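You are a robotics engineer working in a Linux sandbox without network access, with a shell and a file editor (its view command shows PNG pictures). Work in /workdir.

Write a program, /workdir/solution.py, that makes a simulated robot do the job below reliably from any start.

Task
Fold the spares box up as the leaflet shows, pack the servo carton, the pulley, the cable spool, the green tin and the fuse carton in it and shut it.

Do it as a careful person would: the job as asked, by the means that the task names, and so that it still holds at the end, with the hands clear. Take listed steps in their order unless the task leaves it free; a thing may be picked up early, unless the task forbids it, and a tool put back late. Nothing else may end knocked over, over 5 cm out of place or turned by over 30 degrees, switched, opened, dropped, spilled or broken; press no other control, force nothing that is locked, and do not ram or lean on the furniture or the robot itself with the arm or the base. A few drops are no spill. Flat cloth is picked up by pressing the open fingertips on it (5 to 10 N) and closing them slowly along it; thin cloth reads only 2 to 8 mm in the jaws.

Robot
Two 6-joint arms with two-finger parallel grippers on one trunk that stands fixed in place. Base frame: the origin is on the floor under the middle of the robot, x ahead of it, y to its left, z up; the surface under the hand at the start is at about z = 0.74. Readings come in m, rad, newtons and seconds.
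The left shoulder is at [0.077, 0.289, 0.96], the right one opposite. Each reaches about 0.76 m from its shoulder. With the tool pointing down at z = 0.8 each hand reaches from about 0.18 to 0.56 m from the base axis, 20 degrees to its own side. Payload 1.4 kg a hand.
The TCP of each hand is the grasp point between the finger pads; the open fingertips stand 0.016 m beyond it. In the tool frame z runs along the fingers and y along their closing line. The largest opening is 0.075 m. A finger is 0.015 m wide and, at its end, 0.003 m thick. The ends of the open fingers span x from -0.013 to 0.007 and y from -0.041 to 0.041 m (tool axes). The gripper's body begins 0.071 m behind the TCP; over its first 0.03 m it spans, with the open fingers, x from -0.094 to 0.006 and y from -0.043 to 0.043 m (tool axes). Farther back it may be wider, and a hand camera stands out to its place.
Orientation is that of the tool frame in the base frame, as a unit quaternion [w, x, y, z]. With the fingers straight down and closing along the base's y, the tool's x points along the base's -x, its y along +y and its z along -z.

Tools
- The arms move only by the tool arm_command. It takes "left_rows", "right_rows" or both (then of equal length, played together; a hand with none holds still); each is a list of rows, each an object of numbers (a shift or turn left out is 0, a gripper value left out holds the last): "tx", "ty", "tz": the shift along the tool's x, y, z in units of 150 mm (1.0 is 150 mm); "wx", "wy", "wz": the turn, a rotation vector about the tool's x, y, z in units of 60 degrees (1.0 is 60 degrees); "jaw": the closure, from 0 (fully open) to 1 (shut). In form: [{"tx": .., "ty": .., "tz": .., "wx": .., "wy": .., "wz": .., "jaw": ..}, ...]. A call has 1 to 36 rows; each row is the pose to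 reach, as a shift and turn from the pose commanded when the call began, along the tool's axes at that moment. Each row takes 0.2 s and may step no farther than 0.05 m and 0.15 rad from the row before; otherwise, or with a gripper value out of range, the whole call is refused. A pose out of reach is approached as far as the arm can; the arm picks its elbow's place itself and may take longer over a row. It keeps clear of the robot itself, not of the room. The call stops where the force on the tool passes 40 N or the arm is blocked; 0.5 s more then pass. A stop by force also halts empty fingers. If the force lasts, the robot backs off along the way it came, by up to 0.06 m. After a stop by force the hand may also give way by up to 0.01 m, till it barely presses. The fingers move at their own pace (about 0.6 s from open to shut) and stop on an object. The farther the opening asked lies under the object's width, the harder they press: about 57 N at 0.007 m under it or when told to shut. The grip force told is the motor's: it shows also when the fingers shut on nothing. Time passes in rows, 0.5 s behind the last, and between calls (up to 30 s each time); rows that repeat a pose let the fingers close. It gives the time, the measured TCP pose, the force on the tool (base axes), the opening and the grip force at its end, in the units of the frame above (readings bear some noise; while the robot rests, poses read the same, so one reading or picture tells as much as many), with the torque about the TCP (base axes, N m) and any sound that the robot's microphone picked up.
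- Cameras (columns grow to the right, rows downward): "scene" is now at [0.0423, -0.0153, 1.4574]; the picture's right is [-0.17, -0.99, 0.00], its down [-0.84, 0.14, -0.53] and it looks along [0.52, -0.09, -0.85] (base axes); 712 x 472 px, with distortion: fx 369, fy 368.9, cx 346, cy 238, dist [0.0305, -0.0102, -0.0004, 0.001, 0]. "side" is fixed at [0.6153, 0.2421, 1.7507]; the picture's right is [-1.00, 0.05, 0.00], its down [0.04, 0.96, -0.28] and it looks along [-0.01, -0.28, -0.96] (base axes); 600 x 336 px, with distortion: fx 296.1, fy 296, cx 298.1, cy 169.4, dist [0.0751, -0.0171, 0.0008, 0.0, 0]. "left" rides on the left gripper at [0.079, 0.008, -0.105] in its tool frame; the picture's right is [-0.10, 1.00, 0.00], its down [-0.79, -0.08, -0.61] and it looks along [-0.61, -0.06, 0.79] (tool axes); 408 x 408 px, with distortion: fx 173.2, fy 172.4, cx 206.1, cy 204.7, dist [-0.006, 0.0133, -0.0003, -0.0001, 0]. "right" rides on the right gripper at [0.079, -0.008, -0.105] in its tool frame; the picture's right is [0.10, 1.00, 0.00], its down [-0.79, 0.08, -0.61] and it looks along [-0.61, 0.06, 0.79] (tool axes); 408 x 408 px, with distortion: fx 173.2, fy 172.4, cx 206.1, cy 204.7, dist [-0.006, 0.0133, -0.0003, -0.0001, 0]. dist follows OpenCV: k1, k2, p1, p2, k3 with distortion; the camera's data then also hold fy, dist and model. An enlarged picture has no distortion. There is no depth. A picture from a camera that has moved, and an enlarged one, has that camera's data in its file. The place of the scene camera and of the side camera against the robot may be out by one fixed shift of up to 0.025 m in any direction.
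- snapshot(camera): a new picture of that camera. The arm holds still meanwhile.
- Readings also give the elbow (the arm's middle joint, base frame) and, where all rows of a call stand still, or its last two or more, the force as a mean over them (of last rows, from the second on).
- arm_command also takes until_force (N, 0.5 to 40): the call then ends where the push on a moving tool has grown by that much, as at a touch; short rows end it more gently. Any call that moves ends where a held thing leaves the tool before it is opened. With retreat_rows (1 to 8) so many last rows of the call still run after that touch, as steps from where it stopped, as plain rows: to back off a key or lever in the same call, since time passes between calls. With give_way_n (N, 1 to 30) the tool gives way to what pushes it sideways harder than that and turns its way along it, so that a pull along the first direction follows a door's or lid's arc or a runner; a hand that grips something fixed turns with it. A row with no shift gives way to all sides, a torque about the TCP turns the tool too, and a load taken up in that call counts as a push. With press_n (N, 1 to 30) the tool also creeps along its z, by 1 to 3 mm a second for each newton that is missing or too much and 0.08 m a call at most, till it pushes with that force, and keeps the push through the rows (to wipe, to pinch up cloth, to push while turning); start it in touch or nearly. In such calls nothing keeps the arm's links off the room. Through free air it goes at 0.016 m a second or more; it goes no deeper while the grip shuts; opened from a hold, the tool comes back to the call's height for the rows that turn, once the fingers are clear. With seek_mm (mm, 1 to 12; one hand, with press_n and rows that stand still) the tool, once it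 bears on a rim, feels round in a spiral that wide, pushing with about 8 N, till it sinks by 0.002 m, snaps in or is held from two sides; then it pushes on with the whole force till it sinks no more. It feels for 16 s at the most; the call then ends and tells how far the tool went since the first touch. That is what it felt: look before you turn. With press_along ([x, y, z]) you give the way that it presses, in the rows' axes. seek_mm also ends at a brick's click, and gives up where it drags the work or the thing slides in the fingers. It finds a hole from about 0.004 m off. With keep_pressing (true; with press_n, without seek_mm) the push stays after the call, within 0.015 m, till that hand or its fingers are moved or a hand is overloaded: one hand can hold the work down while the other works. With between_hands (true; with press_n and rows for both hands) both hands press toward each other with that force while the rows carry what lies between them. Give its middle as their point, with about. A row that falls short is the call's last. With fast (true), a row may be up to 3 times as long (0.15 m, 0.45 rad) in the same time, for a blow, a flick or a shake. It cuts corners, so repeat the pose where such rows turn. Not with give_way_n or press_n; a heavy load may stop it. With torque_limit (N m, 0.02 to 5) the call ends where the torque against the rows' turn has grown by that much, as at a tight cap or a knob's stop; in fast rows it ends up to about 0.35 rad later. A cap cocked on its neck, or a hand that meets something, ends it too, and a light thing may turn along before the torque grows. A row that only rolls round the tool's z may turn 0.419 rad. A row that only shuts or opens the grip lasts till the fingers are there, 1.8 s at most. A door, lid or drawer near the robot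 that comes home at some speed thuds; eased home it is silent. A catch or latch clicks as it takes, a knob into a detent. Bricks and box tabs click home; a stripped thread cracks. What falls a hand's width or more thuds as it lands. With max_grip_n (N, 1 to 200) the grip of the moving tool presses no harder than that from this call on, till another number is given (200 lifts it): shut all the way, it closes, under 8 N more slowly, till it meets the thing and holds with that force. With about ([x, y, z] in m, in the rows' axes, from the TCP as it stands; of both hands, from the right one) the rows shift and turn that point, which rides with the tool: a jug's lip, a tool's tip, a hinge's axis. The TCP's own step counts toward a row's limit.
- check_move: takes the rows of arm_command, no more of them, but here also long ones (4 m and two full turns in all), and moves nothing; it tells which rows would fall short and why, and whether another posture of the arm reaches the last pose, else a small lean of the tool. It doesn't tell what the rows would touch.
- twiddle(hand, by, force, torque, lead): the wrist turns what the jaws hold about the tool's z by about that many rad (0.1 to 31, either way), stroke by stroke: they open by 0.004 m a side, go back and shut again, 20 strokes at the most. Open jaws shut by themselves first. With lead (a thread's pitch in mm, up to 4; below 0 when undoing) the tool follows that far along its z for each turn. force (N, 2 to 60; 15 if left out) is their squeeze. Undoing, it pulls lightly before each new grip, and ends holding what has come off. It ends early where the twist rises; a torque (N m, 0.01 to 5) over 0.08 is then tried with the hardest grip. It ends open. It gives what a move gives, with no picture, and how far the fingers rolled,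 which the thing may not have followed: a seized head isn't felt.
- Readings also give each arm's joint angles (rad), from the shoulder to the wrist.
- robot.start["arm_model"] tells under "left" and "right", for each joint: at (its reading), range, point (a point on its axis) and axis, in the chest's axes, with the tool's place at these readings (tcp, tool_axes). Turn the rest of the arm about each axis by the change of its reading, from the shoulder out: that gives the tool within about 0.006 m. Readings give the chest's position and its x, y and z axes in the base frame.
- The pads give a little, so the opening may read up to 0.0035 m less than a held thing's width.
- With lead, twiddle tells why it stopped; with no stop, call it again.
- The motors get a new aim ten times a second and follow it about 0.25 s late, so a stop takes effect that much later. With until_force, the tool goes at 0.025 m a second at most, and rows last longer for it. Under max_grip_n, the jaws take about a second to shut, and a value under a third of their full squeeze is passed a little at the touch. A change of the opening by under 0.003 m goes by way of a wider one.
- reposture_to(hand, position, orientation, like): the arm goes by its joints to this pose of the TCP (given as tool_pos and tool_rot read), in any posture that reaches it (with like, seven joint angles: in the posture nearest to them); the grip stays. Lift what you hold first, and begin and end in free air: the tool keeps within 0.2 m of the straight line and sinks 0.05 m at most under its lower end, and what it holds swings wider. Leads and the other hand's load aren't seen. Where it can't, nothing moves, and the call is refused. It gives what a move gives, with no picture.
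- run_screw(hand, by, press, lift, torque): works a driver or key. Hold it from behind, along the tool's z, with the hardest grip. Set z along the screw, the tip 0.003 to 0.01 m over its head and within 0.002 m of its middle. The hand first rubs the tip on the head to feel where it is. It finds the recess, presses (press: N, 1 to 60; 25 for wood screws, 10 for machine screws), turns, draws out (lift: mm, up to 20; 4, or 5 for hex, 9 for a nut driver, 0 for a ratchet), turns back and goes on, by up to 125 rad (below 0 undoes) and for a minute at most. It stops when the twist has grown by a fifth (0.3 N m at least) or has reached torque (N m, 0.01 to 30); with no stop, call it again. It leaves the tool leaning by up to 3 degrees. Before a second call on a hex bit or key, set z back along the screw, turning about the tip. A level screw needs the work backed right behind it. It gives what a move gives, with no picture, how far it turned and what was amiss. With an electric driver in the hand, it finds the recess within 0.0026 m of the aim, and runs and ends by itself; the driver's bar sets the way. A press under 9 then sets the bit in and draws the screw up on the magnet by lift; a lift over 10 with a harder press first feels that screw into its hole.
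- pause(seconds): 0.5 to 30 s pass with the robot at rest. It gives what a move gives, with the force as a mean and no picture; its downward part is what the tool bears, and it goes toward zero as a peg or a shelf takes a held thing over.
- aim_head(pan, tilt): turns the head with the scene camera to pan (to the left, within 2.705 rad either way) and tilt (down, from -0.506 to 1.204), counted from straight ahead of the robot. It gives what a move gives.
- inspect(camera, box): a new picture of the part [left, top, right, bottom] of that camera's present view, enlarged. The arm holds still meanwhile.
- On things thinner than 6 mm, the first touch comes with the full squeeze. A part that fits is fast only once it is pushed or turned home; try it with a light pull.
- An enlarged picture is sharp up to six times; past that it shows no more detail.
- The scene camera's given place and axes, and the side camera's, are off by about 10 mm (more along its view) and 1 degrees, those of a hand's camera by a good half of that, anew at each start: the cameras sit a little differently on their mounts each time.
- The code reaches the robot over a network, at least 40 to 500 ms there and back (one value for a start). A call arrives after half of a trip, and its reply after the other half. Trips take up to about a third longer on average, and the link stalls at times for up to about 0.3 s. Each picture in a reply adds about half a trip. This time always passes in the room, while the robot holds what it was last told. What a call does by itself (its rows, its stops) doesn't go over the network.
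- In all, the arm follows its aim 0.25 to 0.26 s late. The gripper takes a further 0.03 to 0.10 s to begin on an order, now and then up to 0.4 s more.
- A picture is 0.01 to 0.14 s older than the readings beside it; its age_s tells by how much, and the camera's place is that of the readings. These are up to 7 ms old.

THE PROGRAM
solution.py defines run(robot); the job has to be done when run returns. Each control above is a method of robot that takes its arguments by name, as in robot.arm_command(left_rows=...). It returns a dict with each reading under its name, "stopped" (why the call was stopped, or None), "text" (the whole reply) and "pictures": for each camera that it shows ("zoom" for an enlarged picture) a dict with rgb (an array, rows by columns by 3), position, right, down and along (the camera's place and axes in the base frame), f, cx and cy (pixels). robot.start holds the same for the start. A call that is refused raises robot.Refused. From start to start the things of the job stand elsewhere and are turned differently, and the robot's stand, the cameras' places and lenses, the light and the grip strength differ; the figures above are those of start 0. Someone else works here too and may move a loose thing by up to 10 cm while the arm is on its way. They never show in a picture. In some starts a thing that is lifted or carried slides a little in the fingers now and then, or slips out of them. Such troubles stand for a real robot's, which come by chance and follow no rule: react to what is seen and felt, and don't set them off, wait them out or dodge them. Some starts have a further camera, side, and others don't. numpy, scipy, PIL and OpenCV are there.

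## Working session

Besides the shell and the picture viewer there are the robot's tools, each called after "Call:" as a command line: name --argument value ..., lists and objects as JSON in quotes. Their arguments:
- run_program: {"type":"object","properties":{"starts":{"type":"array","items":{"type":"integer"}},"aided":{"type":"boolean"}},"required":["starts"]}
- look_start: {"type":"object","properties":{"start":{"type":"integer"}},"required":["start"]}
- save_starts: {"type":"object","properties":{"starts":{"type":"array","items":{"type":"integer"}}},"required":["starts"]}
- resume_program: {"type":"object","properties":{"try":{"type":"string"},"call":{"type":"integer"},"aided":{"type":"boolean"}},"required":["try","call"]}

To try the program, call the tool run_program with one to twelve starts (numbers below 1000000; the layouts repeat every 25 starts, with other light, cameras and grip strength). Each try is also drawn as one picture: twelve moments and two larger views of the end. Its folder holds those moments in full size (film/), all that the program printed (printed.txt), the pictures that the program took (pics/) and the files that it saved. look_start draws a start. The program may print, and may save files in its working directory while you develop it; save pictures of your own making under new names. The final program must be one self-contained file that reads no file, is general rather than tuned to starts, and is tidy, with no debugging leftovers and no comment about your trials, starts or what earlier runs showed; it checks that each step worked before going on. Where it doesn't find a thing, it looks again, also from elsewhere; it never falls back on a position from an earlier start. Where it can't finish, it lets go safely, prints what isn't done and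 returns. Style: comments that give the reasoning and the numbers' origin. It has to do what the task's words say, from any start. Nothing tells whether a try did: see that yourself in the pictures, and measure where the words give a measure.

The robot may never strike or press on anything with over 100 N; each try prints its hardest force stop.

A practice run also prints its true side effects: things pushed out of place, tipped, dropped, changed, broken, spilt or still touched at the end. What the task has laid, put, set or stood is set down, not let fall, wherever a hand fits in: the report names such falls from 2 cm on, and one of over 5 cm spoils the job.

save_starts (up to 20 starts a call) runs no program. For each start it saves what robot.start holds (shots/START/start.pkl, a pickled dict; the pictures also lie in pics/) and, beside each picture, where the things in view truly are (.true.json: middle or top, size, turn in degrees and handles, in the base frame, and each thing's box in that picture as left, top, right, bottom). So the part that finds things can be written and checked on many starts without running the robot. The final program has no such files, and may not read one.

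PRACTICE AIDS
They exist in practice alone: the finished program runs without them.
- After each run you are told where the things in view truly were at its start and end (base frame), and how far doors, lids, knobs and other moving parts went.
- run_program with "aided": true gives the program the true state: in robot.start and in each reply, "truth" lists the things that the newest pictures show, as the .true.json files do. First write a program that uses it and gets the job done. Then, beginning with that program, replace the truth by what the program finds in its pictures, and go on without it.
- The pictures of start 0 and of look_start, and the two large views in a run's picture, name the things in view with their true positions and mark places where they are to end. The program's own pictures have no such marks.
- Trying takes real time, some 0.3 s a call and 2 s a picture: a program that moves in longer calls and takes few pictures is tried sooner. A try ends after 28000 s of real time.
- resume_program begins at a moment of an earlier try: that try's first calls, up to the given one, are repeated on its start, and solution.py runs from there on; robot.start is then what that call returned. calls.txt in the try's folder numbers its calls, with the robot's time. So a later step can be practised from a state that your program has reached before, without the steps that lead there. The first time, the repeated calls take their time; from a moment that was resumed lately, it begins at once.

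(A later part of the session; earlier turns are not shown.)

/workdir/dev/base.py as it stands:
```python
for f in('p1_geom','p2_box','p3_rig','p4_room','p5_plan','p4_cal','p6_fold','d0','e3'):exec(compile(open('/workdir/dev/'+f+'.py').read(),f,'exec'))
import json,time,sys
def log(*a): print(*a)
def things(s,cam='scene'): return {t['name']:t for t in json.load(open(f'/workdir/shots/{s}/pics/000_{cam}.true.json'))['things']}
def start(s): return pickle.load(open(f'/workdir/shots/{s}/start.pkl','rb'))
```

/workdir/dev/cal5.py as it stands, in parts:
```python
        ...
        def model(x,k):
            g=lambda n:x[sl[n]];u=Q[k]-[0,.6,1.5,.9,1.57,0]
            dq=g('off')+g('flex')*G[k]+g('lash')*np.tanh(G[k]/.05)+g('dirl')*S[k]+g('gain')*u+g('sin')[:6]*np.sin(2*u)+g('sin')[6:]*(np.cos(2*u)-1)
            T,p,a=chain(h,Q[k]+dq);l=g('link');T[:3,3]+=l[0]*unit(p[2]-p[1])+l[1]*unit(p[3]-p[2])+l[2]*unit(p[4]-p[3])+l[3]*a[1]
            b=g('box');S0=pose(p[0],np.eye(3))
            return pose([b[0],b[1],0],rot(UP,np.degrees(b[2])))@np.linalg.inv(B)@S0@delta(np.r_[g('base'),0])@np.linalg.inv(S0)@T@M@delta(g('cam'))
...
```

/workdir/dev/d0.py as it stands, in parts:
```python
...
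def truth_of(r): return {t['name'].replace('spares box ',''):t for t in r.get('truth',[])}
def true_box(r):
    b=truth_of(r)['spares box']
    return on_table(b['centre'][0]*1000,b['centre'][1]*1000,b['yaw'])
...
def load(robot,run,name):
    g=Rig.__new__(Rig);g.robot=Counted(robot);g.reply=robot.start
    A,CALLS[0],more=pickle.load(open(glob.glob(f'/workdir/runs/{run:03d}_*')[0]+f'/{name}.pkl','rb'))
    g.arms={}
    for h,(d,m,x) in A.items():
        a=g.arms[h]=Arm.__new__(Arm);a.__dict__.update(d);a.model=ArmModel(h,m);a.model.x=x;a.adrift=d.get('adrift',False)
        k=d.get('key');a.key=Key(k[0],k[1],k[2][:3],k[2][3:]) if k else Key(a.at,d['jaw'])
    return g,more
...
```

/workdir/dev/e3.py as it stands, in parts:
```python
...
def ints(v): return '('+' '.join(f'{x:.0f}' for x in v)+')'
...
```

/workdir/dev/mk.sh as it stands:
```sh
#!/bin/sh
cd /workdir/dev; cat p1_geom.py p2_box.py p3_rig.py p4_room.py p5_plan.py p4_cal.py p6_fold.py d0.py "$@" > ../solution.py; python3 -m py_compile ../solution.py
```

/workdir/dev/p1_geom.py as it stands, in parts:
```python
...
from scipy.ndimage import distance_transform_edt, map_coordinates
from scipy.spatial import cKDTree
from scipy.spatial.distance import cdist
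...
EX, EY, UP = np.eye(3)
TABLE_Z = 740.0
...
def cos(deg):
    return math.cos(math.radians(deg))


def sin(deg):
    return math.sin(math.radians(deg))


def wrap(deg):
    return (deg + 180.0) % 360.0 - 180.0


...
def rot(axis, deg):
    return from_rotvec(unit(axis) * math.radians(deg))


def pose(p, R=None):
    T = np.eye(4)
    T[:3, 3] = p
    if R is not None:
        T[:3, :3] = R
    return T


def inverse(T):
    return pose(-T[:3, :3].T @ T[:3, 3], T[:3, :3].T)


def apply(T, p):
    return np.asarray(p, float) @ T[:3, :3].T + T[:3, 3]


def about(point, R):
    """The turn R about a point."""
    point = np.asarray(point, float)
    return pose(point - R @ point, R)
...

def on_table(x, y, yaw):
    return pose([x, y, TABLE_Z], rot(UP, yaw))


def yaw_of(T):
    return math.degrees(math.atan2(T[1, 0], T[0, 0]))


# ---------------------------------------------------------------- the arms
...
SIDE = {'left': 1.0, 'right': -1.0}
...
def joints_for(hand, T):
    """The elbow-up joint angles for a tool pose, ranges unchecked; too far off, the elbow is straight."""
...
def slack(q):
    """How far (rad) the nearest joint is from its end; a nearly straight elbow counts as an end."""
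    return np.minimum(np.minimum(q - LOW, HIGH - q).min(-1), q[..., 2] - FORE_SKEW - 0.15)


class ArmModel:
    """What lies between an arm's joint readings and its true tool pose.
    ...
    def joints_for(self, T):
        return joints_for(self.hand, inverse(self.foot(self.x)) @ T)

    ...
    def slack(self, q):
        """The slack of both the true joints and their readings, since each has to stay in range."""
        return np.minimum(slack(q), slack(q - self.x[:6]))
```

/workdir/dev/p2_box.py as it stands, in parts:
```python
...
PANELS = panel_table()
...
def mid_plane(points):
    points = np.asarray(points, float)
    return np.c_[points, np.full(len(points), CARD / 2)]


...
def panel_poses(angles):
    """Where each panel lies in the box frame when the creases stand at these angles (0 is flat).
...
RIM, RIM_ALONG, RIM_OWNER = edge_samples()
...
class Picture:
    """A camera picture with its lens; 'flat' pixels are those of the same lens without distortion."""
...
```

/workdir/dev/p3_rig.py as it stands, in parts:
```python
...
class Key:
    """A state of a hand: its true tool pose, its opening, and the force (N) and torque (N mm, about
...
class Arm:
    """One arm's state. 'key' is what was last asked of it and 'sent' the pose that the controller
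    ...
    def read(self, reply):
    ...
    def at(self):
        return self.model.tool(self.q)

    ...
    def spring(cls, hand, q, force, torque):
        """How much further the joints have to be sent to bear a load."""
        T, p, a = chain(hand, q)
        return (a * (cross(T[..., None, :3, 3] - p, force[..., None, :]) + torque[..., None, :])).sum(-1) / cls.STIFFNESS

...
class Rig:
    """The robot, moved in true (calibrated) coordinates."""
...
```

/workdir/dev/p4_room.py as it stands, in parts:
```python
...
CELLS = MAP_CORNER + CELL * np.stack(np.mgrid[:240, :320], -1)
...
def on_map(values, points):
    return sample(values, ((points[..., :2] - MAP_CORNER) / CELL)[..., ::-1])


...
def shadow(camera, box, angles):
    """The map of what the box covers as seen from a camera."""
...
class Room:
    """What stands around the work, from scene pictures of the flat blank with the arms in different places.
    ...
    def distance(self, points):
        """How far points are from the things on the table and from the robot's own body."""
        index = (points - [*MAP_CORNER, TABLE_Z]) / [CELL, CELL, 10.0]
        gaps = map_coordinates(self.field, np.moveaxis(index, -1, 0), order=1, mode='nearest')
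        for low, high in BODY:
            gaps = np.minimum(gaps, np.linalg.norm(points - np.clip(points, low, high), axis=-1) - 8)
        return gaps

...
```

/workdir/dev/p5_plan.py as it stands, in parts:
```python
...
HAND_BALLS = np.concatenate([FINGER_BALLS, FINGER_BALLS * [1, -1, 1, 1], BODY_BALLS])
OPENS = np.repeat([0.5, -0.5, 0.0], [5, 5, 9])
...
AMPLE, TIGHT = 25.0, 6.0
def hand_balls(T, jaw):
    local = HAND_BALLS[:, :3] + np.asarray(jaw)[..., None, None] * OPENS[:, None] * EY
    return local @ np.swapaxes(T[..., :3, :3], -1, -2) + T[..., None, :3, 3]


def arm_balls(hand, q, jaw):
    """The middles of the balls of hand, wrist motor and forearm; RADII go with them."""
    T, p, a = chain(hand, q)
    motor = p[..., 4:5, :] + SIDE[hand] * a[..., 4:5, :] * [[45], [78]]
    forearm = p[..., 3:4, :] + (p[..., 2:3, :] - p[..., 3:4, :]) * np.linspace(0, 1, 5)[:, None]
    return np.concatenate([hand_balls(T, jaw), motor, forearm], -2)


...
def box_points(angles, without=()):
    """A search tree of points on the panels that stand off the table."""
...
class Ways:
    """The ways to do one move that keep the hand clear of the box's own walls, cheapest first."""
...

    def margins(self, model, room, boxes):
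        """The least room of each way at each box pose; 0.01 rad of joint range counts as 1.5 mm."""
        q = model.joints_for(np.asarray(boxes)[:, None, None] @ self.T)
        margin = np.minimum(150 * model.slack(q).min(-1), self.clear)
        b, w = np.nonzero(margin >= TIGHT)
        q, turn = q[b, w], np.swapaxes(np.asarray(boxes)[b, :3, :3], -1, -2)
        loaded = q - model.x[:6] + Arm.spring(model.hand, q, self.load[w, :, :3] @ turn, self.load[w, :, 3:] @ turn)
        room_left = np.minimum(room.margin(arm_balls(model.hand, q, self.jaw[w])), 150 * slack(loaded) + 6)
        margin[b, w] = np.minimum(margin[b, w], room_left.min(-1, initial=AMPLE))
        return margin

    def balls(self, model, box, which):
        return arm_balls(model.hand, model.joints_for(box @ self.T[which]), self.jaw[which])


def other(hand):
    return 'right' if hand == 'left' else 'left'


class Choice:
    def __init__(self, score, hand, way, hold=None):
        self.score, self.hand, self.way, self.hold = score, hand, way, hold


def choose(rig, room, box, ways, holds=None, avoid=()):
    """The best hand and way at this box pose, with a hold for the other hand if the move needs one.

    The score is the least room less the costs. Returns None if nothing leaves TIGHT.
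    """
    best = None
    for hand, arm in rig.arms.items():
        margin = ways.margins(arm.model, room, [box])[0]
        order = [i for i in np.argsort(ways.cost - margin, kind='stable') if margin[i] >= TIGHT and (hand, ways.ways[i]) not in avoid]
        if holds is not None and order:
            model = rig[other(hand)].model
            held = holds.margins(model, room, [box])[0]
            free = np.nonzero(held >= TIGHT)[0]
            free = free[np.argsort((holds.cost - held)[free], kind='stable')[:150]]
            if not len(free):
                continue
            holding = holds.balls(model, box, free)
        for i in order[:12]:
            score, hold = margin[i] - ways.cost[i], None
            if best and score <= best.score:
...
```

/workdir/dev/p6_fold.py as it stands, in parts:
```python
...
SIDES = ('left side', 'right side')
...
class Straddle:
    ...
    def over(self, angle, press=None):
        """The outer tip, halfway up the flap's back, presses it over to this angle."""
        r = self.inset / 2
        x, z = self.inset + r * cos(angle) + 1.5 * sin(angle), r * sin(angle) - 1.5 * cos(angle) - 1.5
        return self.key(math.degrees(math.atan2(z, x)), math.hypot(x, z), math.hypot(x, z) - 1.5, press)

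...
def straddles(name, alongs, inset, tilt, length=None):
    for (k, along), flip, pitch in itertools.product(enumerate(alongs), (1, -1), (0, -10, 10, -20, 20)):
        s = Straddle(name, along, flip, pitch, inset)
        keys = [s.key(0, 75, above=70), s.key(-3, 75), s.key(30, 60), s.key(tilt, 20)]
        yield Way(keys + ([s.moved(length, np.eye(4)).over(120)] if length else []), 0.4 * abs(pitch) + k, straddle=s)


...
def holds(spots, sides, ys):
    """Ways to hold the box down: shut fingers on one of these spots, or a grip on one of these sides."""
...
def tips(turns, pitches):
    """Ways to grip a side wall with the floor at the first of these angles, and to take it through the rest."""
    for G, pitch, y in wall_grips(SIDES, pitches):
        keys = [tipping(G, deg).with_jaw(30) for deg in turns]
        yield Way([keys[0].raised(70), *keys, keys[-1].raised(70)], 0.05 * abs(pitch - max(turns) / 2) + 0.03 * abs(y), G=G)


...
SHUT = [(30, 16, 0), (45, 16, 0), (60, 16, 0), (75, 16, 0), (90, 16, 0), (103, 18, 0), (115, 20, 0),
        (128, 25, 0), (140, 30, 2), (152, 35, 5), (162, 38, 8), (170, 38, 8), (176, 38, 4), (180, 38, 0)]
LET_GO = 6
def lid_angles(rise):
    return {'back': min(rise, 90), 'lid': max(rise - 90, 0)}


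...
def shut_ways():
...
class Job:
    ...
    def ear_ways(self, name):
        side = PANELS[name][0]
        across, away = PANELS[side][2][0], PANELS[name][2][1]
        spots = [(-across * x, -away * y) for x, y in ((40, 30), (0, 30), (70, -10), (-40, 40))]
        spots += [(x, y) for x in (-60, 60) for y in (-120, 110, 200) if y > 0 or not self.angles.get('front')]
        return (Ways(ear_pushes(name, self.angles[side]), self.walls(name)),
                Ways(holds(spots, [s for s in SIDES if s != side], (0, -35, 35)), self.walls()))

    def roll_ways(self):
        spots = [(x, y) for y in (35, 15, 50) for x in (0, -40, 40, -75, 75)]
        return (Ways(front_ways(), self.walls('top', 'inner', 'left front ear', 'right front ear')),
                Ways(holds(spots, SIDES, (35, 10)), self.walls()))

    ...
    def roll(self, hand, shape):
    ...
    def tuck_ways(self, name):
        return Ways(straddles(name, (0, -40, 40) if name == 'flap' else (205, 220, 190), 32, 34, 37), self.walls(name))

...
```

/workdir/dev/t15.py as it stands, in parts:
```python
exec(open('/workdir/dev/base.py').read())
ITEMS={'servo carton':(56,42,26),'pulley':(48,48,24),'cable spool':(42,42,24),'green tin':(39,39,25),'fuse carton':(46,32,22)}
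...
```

```bash
cd /workdir/dev; cat >> base.py <<'E'
def survey(s):
    d=sorted(glob.glob(f'/workdir/runs/05[2-9]_start{s}/cal.pkl'))
    if not d: return None
    A,_,m=pickle.load(open(d[-1],'rb'))
    g=Rig.__new__(Rig);g.arms={}
    for h,(dd,mo,x) in A.items():
        a=g.arms[h]=Arm.__new__(Arm);a.__dict__.update(dd);a.model=ArmModel(h,mo);a.model.x=x;k=dd['key'];a.key=Key(k[0],k[1],k[2][:3],k[2][3:])
    ps=[]
    for p in m['pics']: q=Picture.__new__(Picture);q.__dict__.update(p);ps.append(q)
    m['pics']=ps;m['dir']=os.path.dirname(d[-1])
    return g,m
def room_of(s,m):
    f=f'/tmp/room{s}.pkl'
    if not os.path.exists(f): pickle.dump(Room(m['pics'],m['cam'],m['B']).__dict__,open(f,'wb'))
    r=Room.__new__(Room);r.__dict__.update(pickle.load(open(f,'rb')));return r
def draw(room,B=None,angles={}):
    h=room.height;im=np.zeros(h.shape+(3,),'u1');im[room.support>0]=(200,120,60);im[h>0]=(0,200,0);im[h>=60]=(0,0,160);im[h>=150]=(0,0,255);im[h>=999]=(255,255,255)
    if B is not None: im[shadow(pose([0,0,1e6]),B,angles)>0]=(80,160,220)
    im[CELLS[...,0]<165]//=2
    return np.ascontiguousarray(im[::-1,::-1])
def sheet(ims,cols,name='a.png'):
    while len(ims)%cols: ims.append(ims[0]*0)
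    cv2.imwrite('/workdir/dev/'+name,np.vstack([np.hstack(ims[i:i+cols]) for i in range(0,len(ims),cols)]))
E
cat > t13.py <<'E'
exec(open('/workdir/dev/base.py').read())
ims=[]
for s in map(int,sys.argv[1:]):
    v=survey(s)
    if v is None: continue
    g,m=v;room=room_of(s,m);im=draw(room,m['B']);cv2.putText(im,str(s),(5,230),0,.7,(255,255,0),2);ims.append(im)
    T=truth_of(m)
    if 'spares tray' in T:
        t=T['spares tray'];X=m['B']@inverse(true_box(m))@on_table(*np.array(t['centre'][:2])*1000,t['yaw'])
        print(s,ints((room.tray-X)[:2,3]),round(wrap(2*(yaw_of(room.tray)-yaw_of(X)))/2),end=' | ')
sheet(ims,5)
E
python3 t13.py 0 1 2 3 4 5 7 8 9 10 11 12 13
```

```text
5 (8 1) 0 | 9 (6 1) 0 | 12 (4 4) 0 | 
```

View /workdir/dev/a.png

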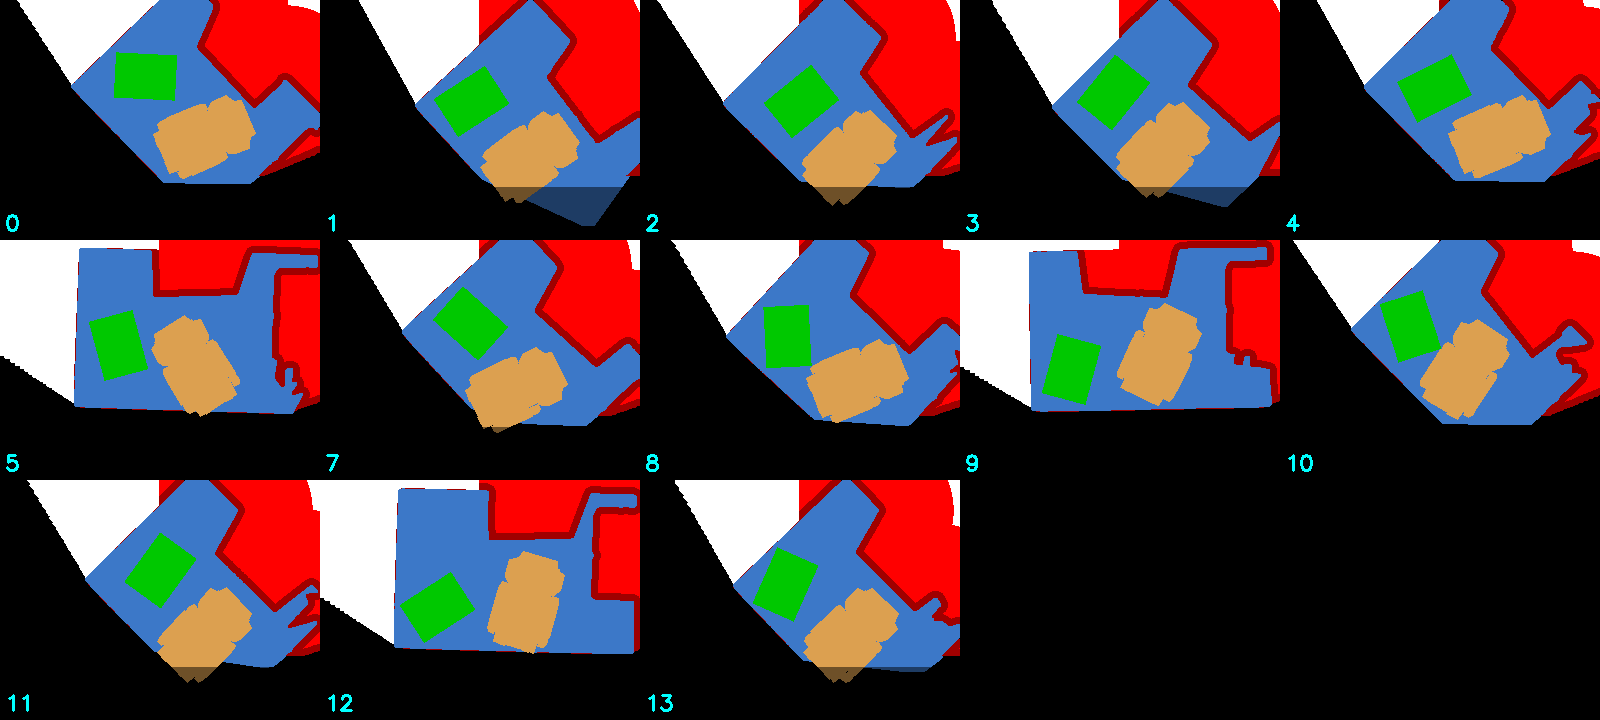

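```bash
cd /workdir/dev; python3 - <<'E'
s=open('p1_geom.py').read()
s=s.replace("from scipy.spatial import cKDTree","from scipy.sparse import coo_matrix\nfrom scipy.sparse.csgraph import dijkstra\nfrom scipy.spatial import cKDTree")
s=s.replace('''def on_table(x, y, yaw):
    return pose([x, y, TABLE_Z], rot(UP, yaw))
''','''def on_table(x, y, yaw):
    """The pose, or an array of poses, of a thing that stands on the table."""
    T = np.zeros(np.shape(x) + (4, 4)) + pose(TABLE_Z * UP)
    T[..., 0, 0] = T[..., 1, 1] = np.cos(np.radians(yaw))
    T[..., 1, 0], T[..., 0, 1] = np.sin(np.radians(yaw)), -np.sin(np.radians(yaw))
    T[..., 0, 3], T[..., 1, 3] = x, y
    return T
''')
s=s.replace('''    return np.asarray(p, float) @ T[:3, :3].T + T[:3, 3]
''','''    return np.asarray(p, float) @ T[:3, :3].T + T[:3, 3]


def apply_each(poses, points):
    return points @ np.swapaxes(poses[..., :3, :3], -1, -2) + poses[..., None, :3, 3]
''')
open('p1_geom.py','w').write(s)

s=open('p5_plan.py').read()
s=s.replace('''    local = HAND_BALLS[:, :3] + np.asarray(jaw)[..., None, None] * OPENS[:, None] * EY
    return local @ np.swapaxes(T[..., :3, :3], -1, -2) + T[..., None, :3, 3]
''','''    return apply_each(T, HAND_BALLS[:, :3] + np.asarray(jaw)[..., None, None] * OPENS[:, None] * EY)
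''')
a=s.index("    def margins(self");b=s.index("    def balls(self")
s=s[:a]+'''    def margins(self, model, room, boxes):
        """The least room of each way at each box pose, or without a room only what the joints leave.

        0.01 rad of joint range counts as 1.5 mm. A hand may bear down only where there is table.
        """
        T = boxes[:, None, None] @ self.T
        q = model.joints_for(T)
        margin = np.minimum(150 * model.slack(q).min(-1), self.clear)
        if room is not None:
            b, w = np.nonzero(margin >= TIGHT)
            q, turn = q[b, w], np.swapaxes(boxes[b, :3, :3], -1, -2)
            loaded = q - model.x[:6] + Arm.spring(model.hand, q, self.load[w, :, :3] @ turn, self.load[w, :, 3:] @ turn)
            footing = np.where(self.load[w, :, 2] < -12, on_map(room.support, T[b, w, :, :3, 3]) + 15, AMPLE)
            room_left = np.min([room.margin(arm_balls(model.hand, q, self.jaw[w])), 150 * slack(loaded) + 6, footing], axis=0)
            margin[b, w] = np.minimum(margin[b, w], room_left.min(-1, initial=AMPLE))
        return margin

    def scores(self, model, room, boxes):
        """The best score at each box pose: a way's least room less its cost."""
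        margins = np.concatenate([self.margins(model, room, boxes[i:i + 20]) for i in range(0, len(boxes), 20)])
        return np.where(margins >= TIGHT, margins - self.cost, -np.inf).max(1, initial=-np.inf)

'''+s[b:]
s=s.replace("ways.margins(arm.model, room, [box])","ways.margins(arm.model, room, box[None])").replace("holds.margins(model, room, [box])","holds.margins(model, room, box[None])")
s+='''

# ---------------------------------------------------------------- where to put the box
# No one place on the table suits all folds, so the box is slid about between them. These are the places
# (x, y, yaw) that are considered; every second one along each axis is tried for working at.

PLACES = np.stack(np.meshgrid(np.arange(200.0, 561, 20), np.arange(-340.0, 261, 20), np.arange(-180.0, 180, 10), indexing='ij'), -1)
# Points of the box that have to stay over the table, and by how much.
FEET, FOOTING = np.array([[0.0, 0, 0], [-90, 110, 0], [90, 110, 0], [0, 240, 0]]), np.array([40.0, -15, -15, 0])


def outline(*shapes):
    """Points on the rims of all panels, for each of these sets of angles."""
    found = []
    for angles in shapes:
        poses = panel_poses(angles)
        found += [apply(poses[name], np.concatenate([mid_plane(PANELS[name][3]), RIM[RIM_OWNER == k][::45]])) for k, name in enumerate(PANELS)]
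    found = np.concatenate(found)
    return found[np.unique(np.round(found / 12), axis=0, return_index=True)[1]]


def box_margin(room, boxes, points):
    """The room that the box itself has; it may come closer to things than a hand, as a touch is harmless."""
    footing = (on_map(room.support, apply_each(boxes, FEET)) - FOOTING).min(-1)
    return np.minimum(np.minimum(room.distance(apply_each(boxes, points)).min(-1) + 8, footing), AMPLE)


class Step:
    """A move as it is planned: its ways, the holds that go with it, and the box's shapes on the way."""

    def __init__(self, ways, holds, *shapes):
        self.ways, self.holds, self.points = ways, holds, outline(*shapes)

    def choose(self, rig, room, box):
        margin = box_margin(room, box, self.points)
        choice = choose(rig, room, box, self.ways, self.holds) if margin > 0 else None
        if choice:
            choice.score -= (AMPLE - margin) / 3
        return choice

    def hopes(self, rig, room, boxes):
        """What the score can be at best at each box pose, from the joints' ranges alone."""
        margin, hopes = box_margin(room, boxes, self.points), np.full(len(boxes), -np.inf)
        fits = margin > 0
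        for hand in SIDE if fits.any() else ():
            scores = self.ways.scores(rig[hand].model, None, boxes[fits])
            if self.holds:
                scores = np.minimum(scores, self.holds.scores(rig[other(hand)].model, None, boxes[fits]))
            hopes[fits] = np.maximum(hopes[fits], scores)
        return hopes - (AMPLE - margin) / 3


class Slides:
    """The shortest slides from a box pose to all PLACES. Ten degrees count as 30 mm, and tight spots many times over."""

    def __init__(self, room, box, angles):
        self.start, self.places = np.array([*box[:2, 3], yaw_of(box)]), PLACES.reshape(-1, 3)
        margin = box_margin(room, on_table(*self.places.T), outline(angles))
        off = self.places - self.start
        first = np.argmin(np.linalg.norm(np.c_[off[:, :2], 3 * wrap(off[:, 2])], axis=1) - margin / 2)
        weight = np.where(margin >= min(3, margin[first]), 1 + np.exp((18 - margin) / 4), np.inf)
        index, edges = np.arange(len(margin)).reshape(PLACES.shape[:3]), []
        padded = np.pad(index, ((1, 1), (1, 1), (0, 0)), mode='edge')
        for i, j, k in itertools.product((-1, 0, 1), repeat=3):
            a, b = index.ravel(), np.roll(padded, (i, j, k), (0, 1, 2))[1:-1, 1:-1].ravel()
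            step = self.places[a] - self.places[b]
            edges.append(np.c_[a, b, np.linalg.norm(np.c_[step[:, :2], 3 * wrap(step[:, 2])], axis=1) * (weight[a] + weight[b]) / 2])
        edges = np.concatenate(edges)
        a, b, cost = np.unique(edges[np.isfinite(edges[:, 2]) & (edges[:, 2] > 0)], axis=0).T
        graph = coo_matrix((cost, (a.astype(int), b.astype(int))), shape=(len(margin),) * 2)
        self.cost, self.before = dijkstra(graph.tocsr(), indices=first, return_predecessors=True)

    def stops(self):
        index = np.arange(len(self.cost)).reshape(PLACES.shape[:3])[::2, ::2, ::2].ravel()
        return index[np.isfinite(self.cost[index])]

    def poses(self, index):
        return on_table(*self.places[index].T)

    def path(self, index):
        """The box poses on the way to a place, with the grid's corners rounded off."""
        chain_ = [index]
        while self.before[chain_[-1]] >= 0:
            chain_.append(self.before[chain_[-1]])
        path = np.vstack([self.start, self.places[chain_[::-1]]])
        path[:, 2] = np.degrees(np.unwrap(np.radians(path[:, 2])))
        for _ in range(2):
            path[1:-1] = (path[:-2] + 2 * path[1:-1] + path[2:]) / 4
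        return on_table(*path.T)


def worth(score):
    """What a step's score adds to a place: nothing if it can't be done, and no more beyond an easy 20."""
    return np.where(np.isfinite(score), np.clip(score + 4, 1, 24), 0)


def best_place(rig, room, box, angles, steps, later):
    """The path to the place that suits these steps best, and the later ones if it can; None if there is none."""
    slides = Slides(room, box, angles)
    stops, weights = slides.stops(), np.r_[[1.0] * len(steps), [0.3] * len(later)]
    scores = np.array([step.hopes(rig, room, slides.poses(stops)) for step in steps + later])
    toll, exact = np.log1p(slides.cost[stops] / 300), np.zeros(scores.shape, bool)
    # The best-looking place is worked out exactly, step by step, till it stays the best.
    while len(stops):
        first = worth(scores[:len(steps)]).max(0)
        value = np.where(first > 0, 2 * first + weights @ worth(scores) - toll, -np.inf)
        i = value.argmax()
        if np.isinf(value[i]):
            return None
        todo = np.nonzero(~exact[:, i] & np.isfinite(scores[:, i]))[0]
        if not len(todo):
            log('place', slides.places[stops[i]], np.round(scores[:, i]), 'of', len(stops), 'evals', exact.sum(), 'cost', round(slides.cost[stops[i]]))
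            return slides.path(stops[i])
        choice = (steps + later)[todo[0]].choose(rig, room, slides.poses(stops[i]))
        scores[todo[0], i], exact[todo[0], i] = choice.score if choice else -np.inf, True
'''
open('p5_plan.py','w').write(s)
E
cat > t16.py <<'E'
exec(open('/workdir/dev/base.py').read())
EARS=[f'{a} {b} ear' for b in('front','back') for a in SIDE]
TUCKS=['left wing','right wing','flap']
def step(name,A):
    walls=lambda *w: box_points(A,w)
    if name in SIDES: return Step(Ways(straddles(name,(0,),24,34,45),walls(name)),None,*[{**A,name:a} for a in(0,60,120)])
    j=Job(None,None,None);j.angles=A
    if name in EARS: return Step(*j.ear_ways(name),A)
    if name=='top': return Step(Ways(straddles('top',(0,-25,25,-92,92),19,37),walls()),None,A)
    if name=='front': return Step(*j.roll_ways(),A,{**A,'front':70})
    if name=='back': return Step(Ways(tips((0,38,76,40),(20,28,36,44,52,60)),box_points({})),None,*[{**A,'floor':a} for a in(0,38,76)])
    if name in TUCKS: return Step(j.tuck_ways(name),None,A)
    if name=='floor': return Step(Ways(tips((33,0),(0,15,30,45)),box_points({})),None,A,{**A,'floor':0,'back':33})
    if name=='lid': return Step(Ways(shut_ways(),box_points({})),Ways(holds([],SIDES,(-35,-15)),box_points({**A,**lid_angles(SHUT[LET_GO][0])})),*[{**A,**lid_angles(a)} for a in(33,70,110,150)])
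AFTER={**{n:{n:80} for n in SIDES},**{n:{n:88} for n in EARS},'top':{'top':25},'front':{k:90 for k in('front','top','inner',*SIDES,*EARS[:2])},'back':{'floor':33},**{n:{n:95} for n in TUCKS},'floor':{'floor':0,'back':33},'lid':{}}
PH=[list(SIDES),EARS,['top'],['front'],['back'],TUCKS,['floor'],['lid']]
CACHE={}
def cstep(n,A):
    k=n,tuple(sorted(A.items()))
    if k not in CACHE: CACHE[k]=step(n,dict(A))
    return CACHE[k]
def short(n): return ''.join(w[0] for w in n.split()) if ' ' in n else n
if __name__=='__main__':
 for s in map(int,sys.argv[1:]):
    g,m=survey(s);room=room_of(s,m);B=m['B'];A={};print('---',s,ints([*B[:2,3],yaw_of(B)]));t0=time.time()
    for k,ph in enumerate(PH):
        todo=list(ph);moved=False
        while todo:
            cs={n:cstep(n,A).choose(g,room,B) for n in todo};n=max(todo,key=lambda n:cs[n].score if cs[n] else -99)
            if cs[n] and (cs[n].score>=14 or moved or not A):
                print(f'{short(n)}:{cs[n].hand[0]}{cs[n].score:.0f}',end=' ');todo.remove(n);A.update(AFTER[n]);moved=False;continue
            if moved or not A: print('FAIL',todo);A.update({k:v for n in todo for k,v in AFTER[n].items()});break
            L=dict(A);[L.update(AFTER[n]) for n in todo]
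            later=[cstep(n,L) for n in (PH[k+1] if k+1<len(PH) else [])]
            t=time.time();p=best_place(g,room,B,A,[cstep(n,A) for n in todo],later);moved=True;print(f'({time.time()-t:.0f}s)',end=' ')
            if p is not None: B=p[-1]
    print('total',round(time.time()-t0))
E
timeout 560 python3 t16.py 2 9 2>&1 | cut -c1-200
```

```text
p5_plan:255: RuntimeWarning: invalid value encountered in multiply
--- 2 (268 -210 -135)
ls:r13 place [ 400. -300.  140.] [20. 14. 18. 11.  1.] of 1415 evals 156 cost 418
(48s) rs:r20 rfe:l18 lfe:r15 place [ 360. -180. -140.] [17. 20. 14.] of 1426 evals 46 cost 379
(26s) rbe:r20 lbe:r17 top:r14 front:l22 place [ 320. -140. -160.] [24. 19. 20. 19.] of 1478 evals 76 cost 97
(7s) back:r24 rw:r20 flap:r19 lw:r19 floor:r25 place [ 320. -140. -160.] [8.] of 1427 evals 67 cost 0
(20s) lid:r8 total 151
--- 9 (471 -176 -115)
rs:r21 ls:r17 rbe:r20 lfe:l19 rfe:r16 place [ 440. -220.  -20.] [19. 21.] of 1561 evals 52 cost 386
(22s) lbe:l19 top:r21 front:r22 back:r18 place [ 560. -300.   40.] [21. 23. 24. 24.] of 1555 evals 9 cost 278
(7s) flap:r24 lw:r21 rw:r21 floor:r24 place [ 440. -180. -180.] [10.] of 1544 evals 120 cost 572
(23s) lid:r10 total 79
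```

```bash
cd /workdir/runs; grep -h -B3 -A3 'heard' 041_start16/log.txt | cut -c1-220 | head -30; grep -v ' fit\|^   box' 040_start16/log.txt | tail -42 | cut -c1-170
```

```text
   fit left 361 1.0 rs88(1) rbe77(3) f92(2) ls88(1)
   box [433.    4.1] -90.5
350 over t836 at(-61 -73 57) lag(1 -0 -0) 0d w0.2 F(-1 0 0) wt=76 iw=103 fw=90 ls=88 lbe=77 rs=88 rbe=75 box (440 4 741 -91 0) 
   !! 351 heard: click, click
352 press 4 t837 at(-61 -73 50) lag(1 0 -3) 0d w0.2 F(-1 -0 7) lfe=90 wt=81 iw=98 
354 press 10 t838 at(-61 -73 49) lag(1 -0 -2) 0d w0.2 F(0 1 13)  
356 press 20 t840 at(-61 -73 47) lag(1 0 -0) 1d w0.2 F(0 1 22) wt=88 iw=91 
315 lift 4 t785 at(-65 -101 54) lag(-0 -2 3) 1d w40.4 F(-0 -3 -2) wt=55 fw=23 
316 lift 5 t787 at(-65 -86 67) lag(0 4 1) 1d w34.5 F(-1 -4 0) fw=39 
317 lift 6 t789 at(-65 -65 72) lag(0 8 0) 1d w30.5 F(0 -4 1) iw=7 wt=58 fw=58 
320 lifted t799 at(-68 -166 94) lag(3 6 4) 2d w10.1 F(0 1 0) iw=1 wt=33 fw=31 
saved roll after call 320
323 key 0 t803 at(-65 -161 66) lag(0 0 1) 0d w10.1 F(-0 0 1)  
324 key 1 t804 at(-65 -133 80) lag(-0 1 -2) 0d w39.8 F(-0 -2 2) iw=5 wt=47 fw=39 
325 key 2 t806 at(-65 -104 79) lag(-0 1 -1) 0d w52.0 F(-0 -2 2) iw=7 wt=55 fw=58 
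326 key 3 t808 at(-64 -79 71) lag(-1 4 -2) 1d w52.0 F(1 -1 3) lfe=87 wt=60 fw=75 rfe=85 
327 key 4 t809 at(-63 -63 59) lag(-2 -3 -3) 1d w56.0 F(-0 -1 4) lfe=108 iw=10 fw=91 rs=80 ls=79 rfe=105 
329 key 5 t811 at(-63 -62 48) lag(-2 -2 -3) 1d w57.8 F(1 -0 5) wt=73 iw=13 rs=85 ls=85 
330 key 6 t813 at(-62 -71 39) lag(-3 -2 1) 1d w56.8 F(0 2 8) lfe=90 wt=94 fw=82 rs=90 ls=90 rfe=90 
332 key 7 t814 at(-62 -67 35) lag(-3 -2 -3) 1d w45.9 F(0 1 9) wt=89 iw=24 
334 down t816 at(-67 -65 11) lag(2 2 6) 1d w32.4 F(2 1 5) iw=54 fw=88 wt=97 
335 closed t819 at(-67 -70 12) lag(0 0 0) 0d w10.5 F(-0 -0 -2) iw=108 wt=70 stopped in row 5 (left hand): the held thing left the tool; the comman
337 pinched t821 at(-66 -71 12) lag(-1 1 0) 0d w8.6 F(1 2 0) wt=72 
338 opened t822 at(-66 -71 12) lag(-1 1 -0) 0d w29.5 F(0 1 -0) iw=104 wt=75 
340 left t824 at(-68 -73 78) lag(1 2 4) 1d w29.5 F(0 -0 -0)  
saved front after call 341
choice left 25.0 0.0 None
352 slid t848 at(-109 -3 84) lag(-0 2 6) 1d w30.0 F(0 0 -1) box (389 39 742 -129 0) 
choice right 24.1 0.8999999999999999 None
359 tipped 36 t863 at(110 54 52) lag(1 -5 -8) 2d w2.3 F(2 -2 6) rs=88 bw=20 iw=101 wt=77 l=14 box (408 27 795 -129 34) 
360 tipped 72 t866 at(110 78 75) lag(2 2 -24) 2d w2.1 F(1 -2 9) rbe=80 bw=28 iw=105 wt=74 l=32 box (431 7 831 -129 59) 
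362 tipped 36 t881 at(113 50 37) lag(-2 0 7) 1d w2.1 F(-0 0 2) rbe=82 bw=22 iw=102 wt=77 l=10 box (405 25 770 -129 22) 
364 left t884 at(113 41 107) lag(-4 -0 7) 1d w30.0 F(1 -0 0) box (400 28 741 -129 0) 
saved back after call 364
choice left 25.0 0.0 None
373 slid t903 at(-120 -6 87) lag(1 3 5) 1d w30.2 F(-0 0 -1) bw=16 box (278 -91 741 -135 0) 
saved slid after call 373
choice right 22.6 0.0 None
left wing 205 1 0
Traceback (most recent call last):
  File "solution.py", line 1564, in run
    try: f(robot)
  File "solution.py", line 1582, in run
    for n in ('left wing','right wing','flap'): j.tuck(n)
  File "solution.py", line 1445, in tuck
    self.crease(name, self.tuck_ways(name), 35.2 if name == 'flap' else 36.2, 76, 165)
  File "solution.py", line 1275, in crease
AttributeError: 'NoneType' object has no attribute 'angles'
```

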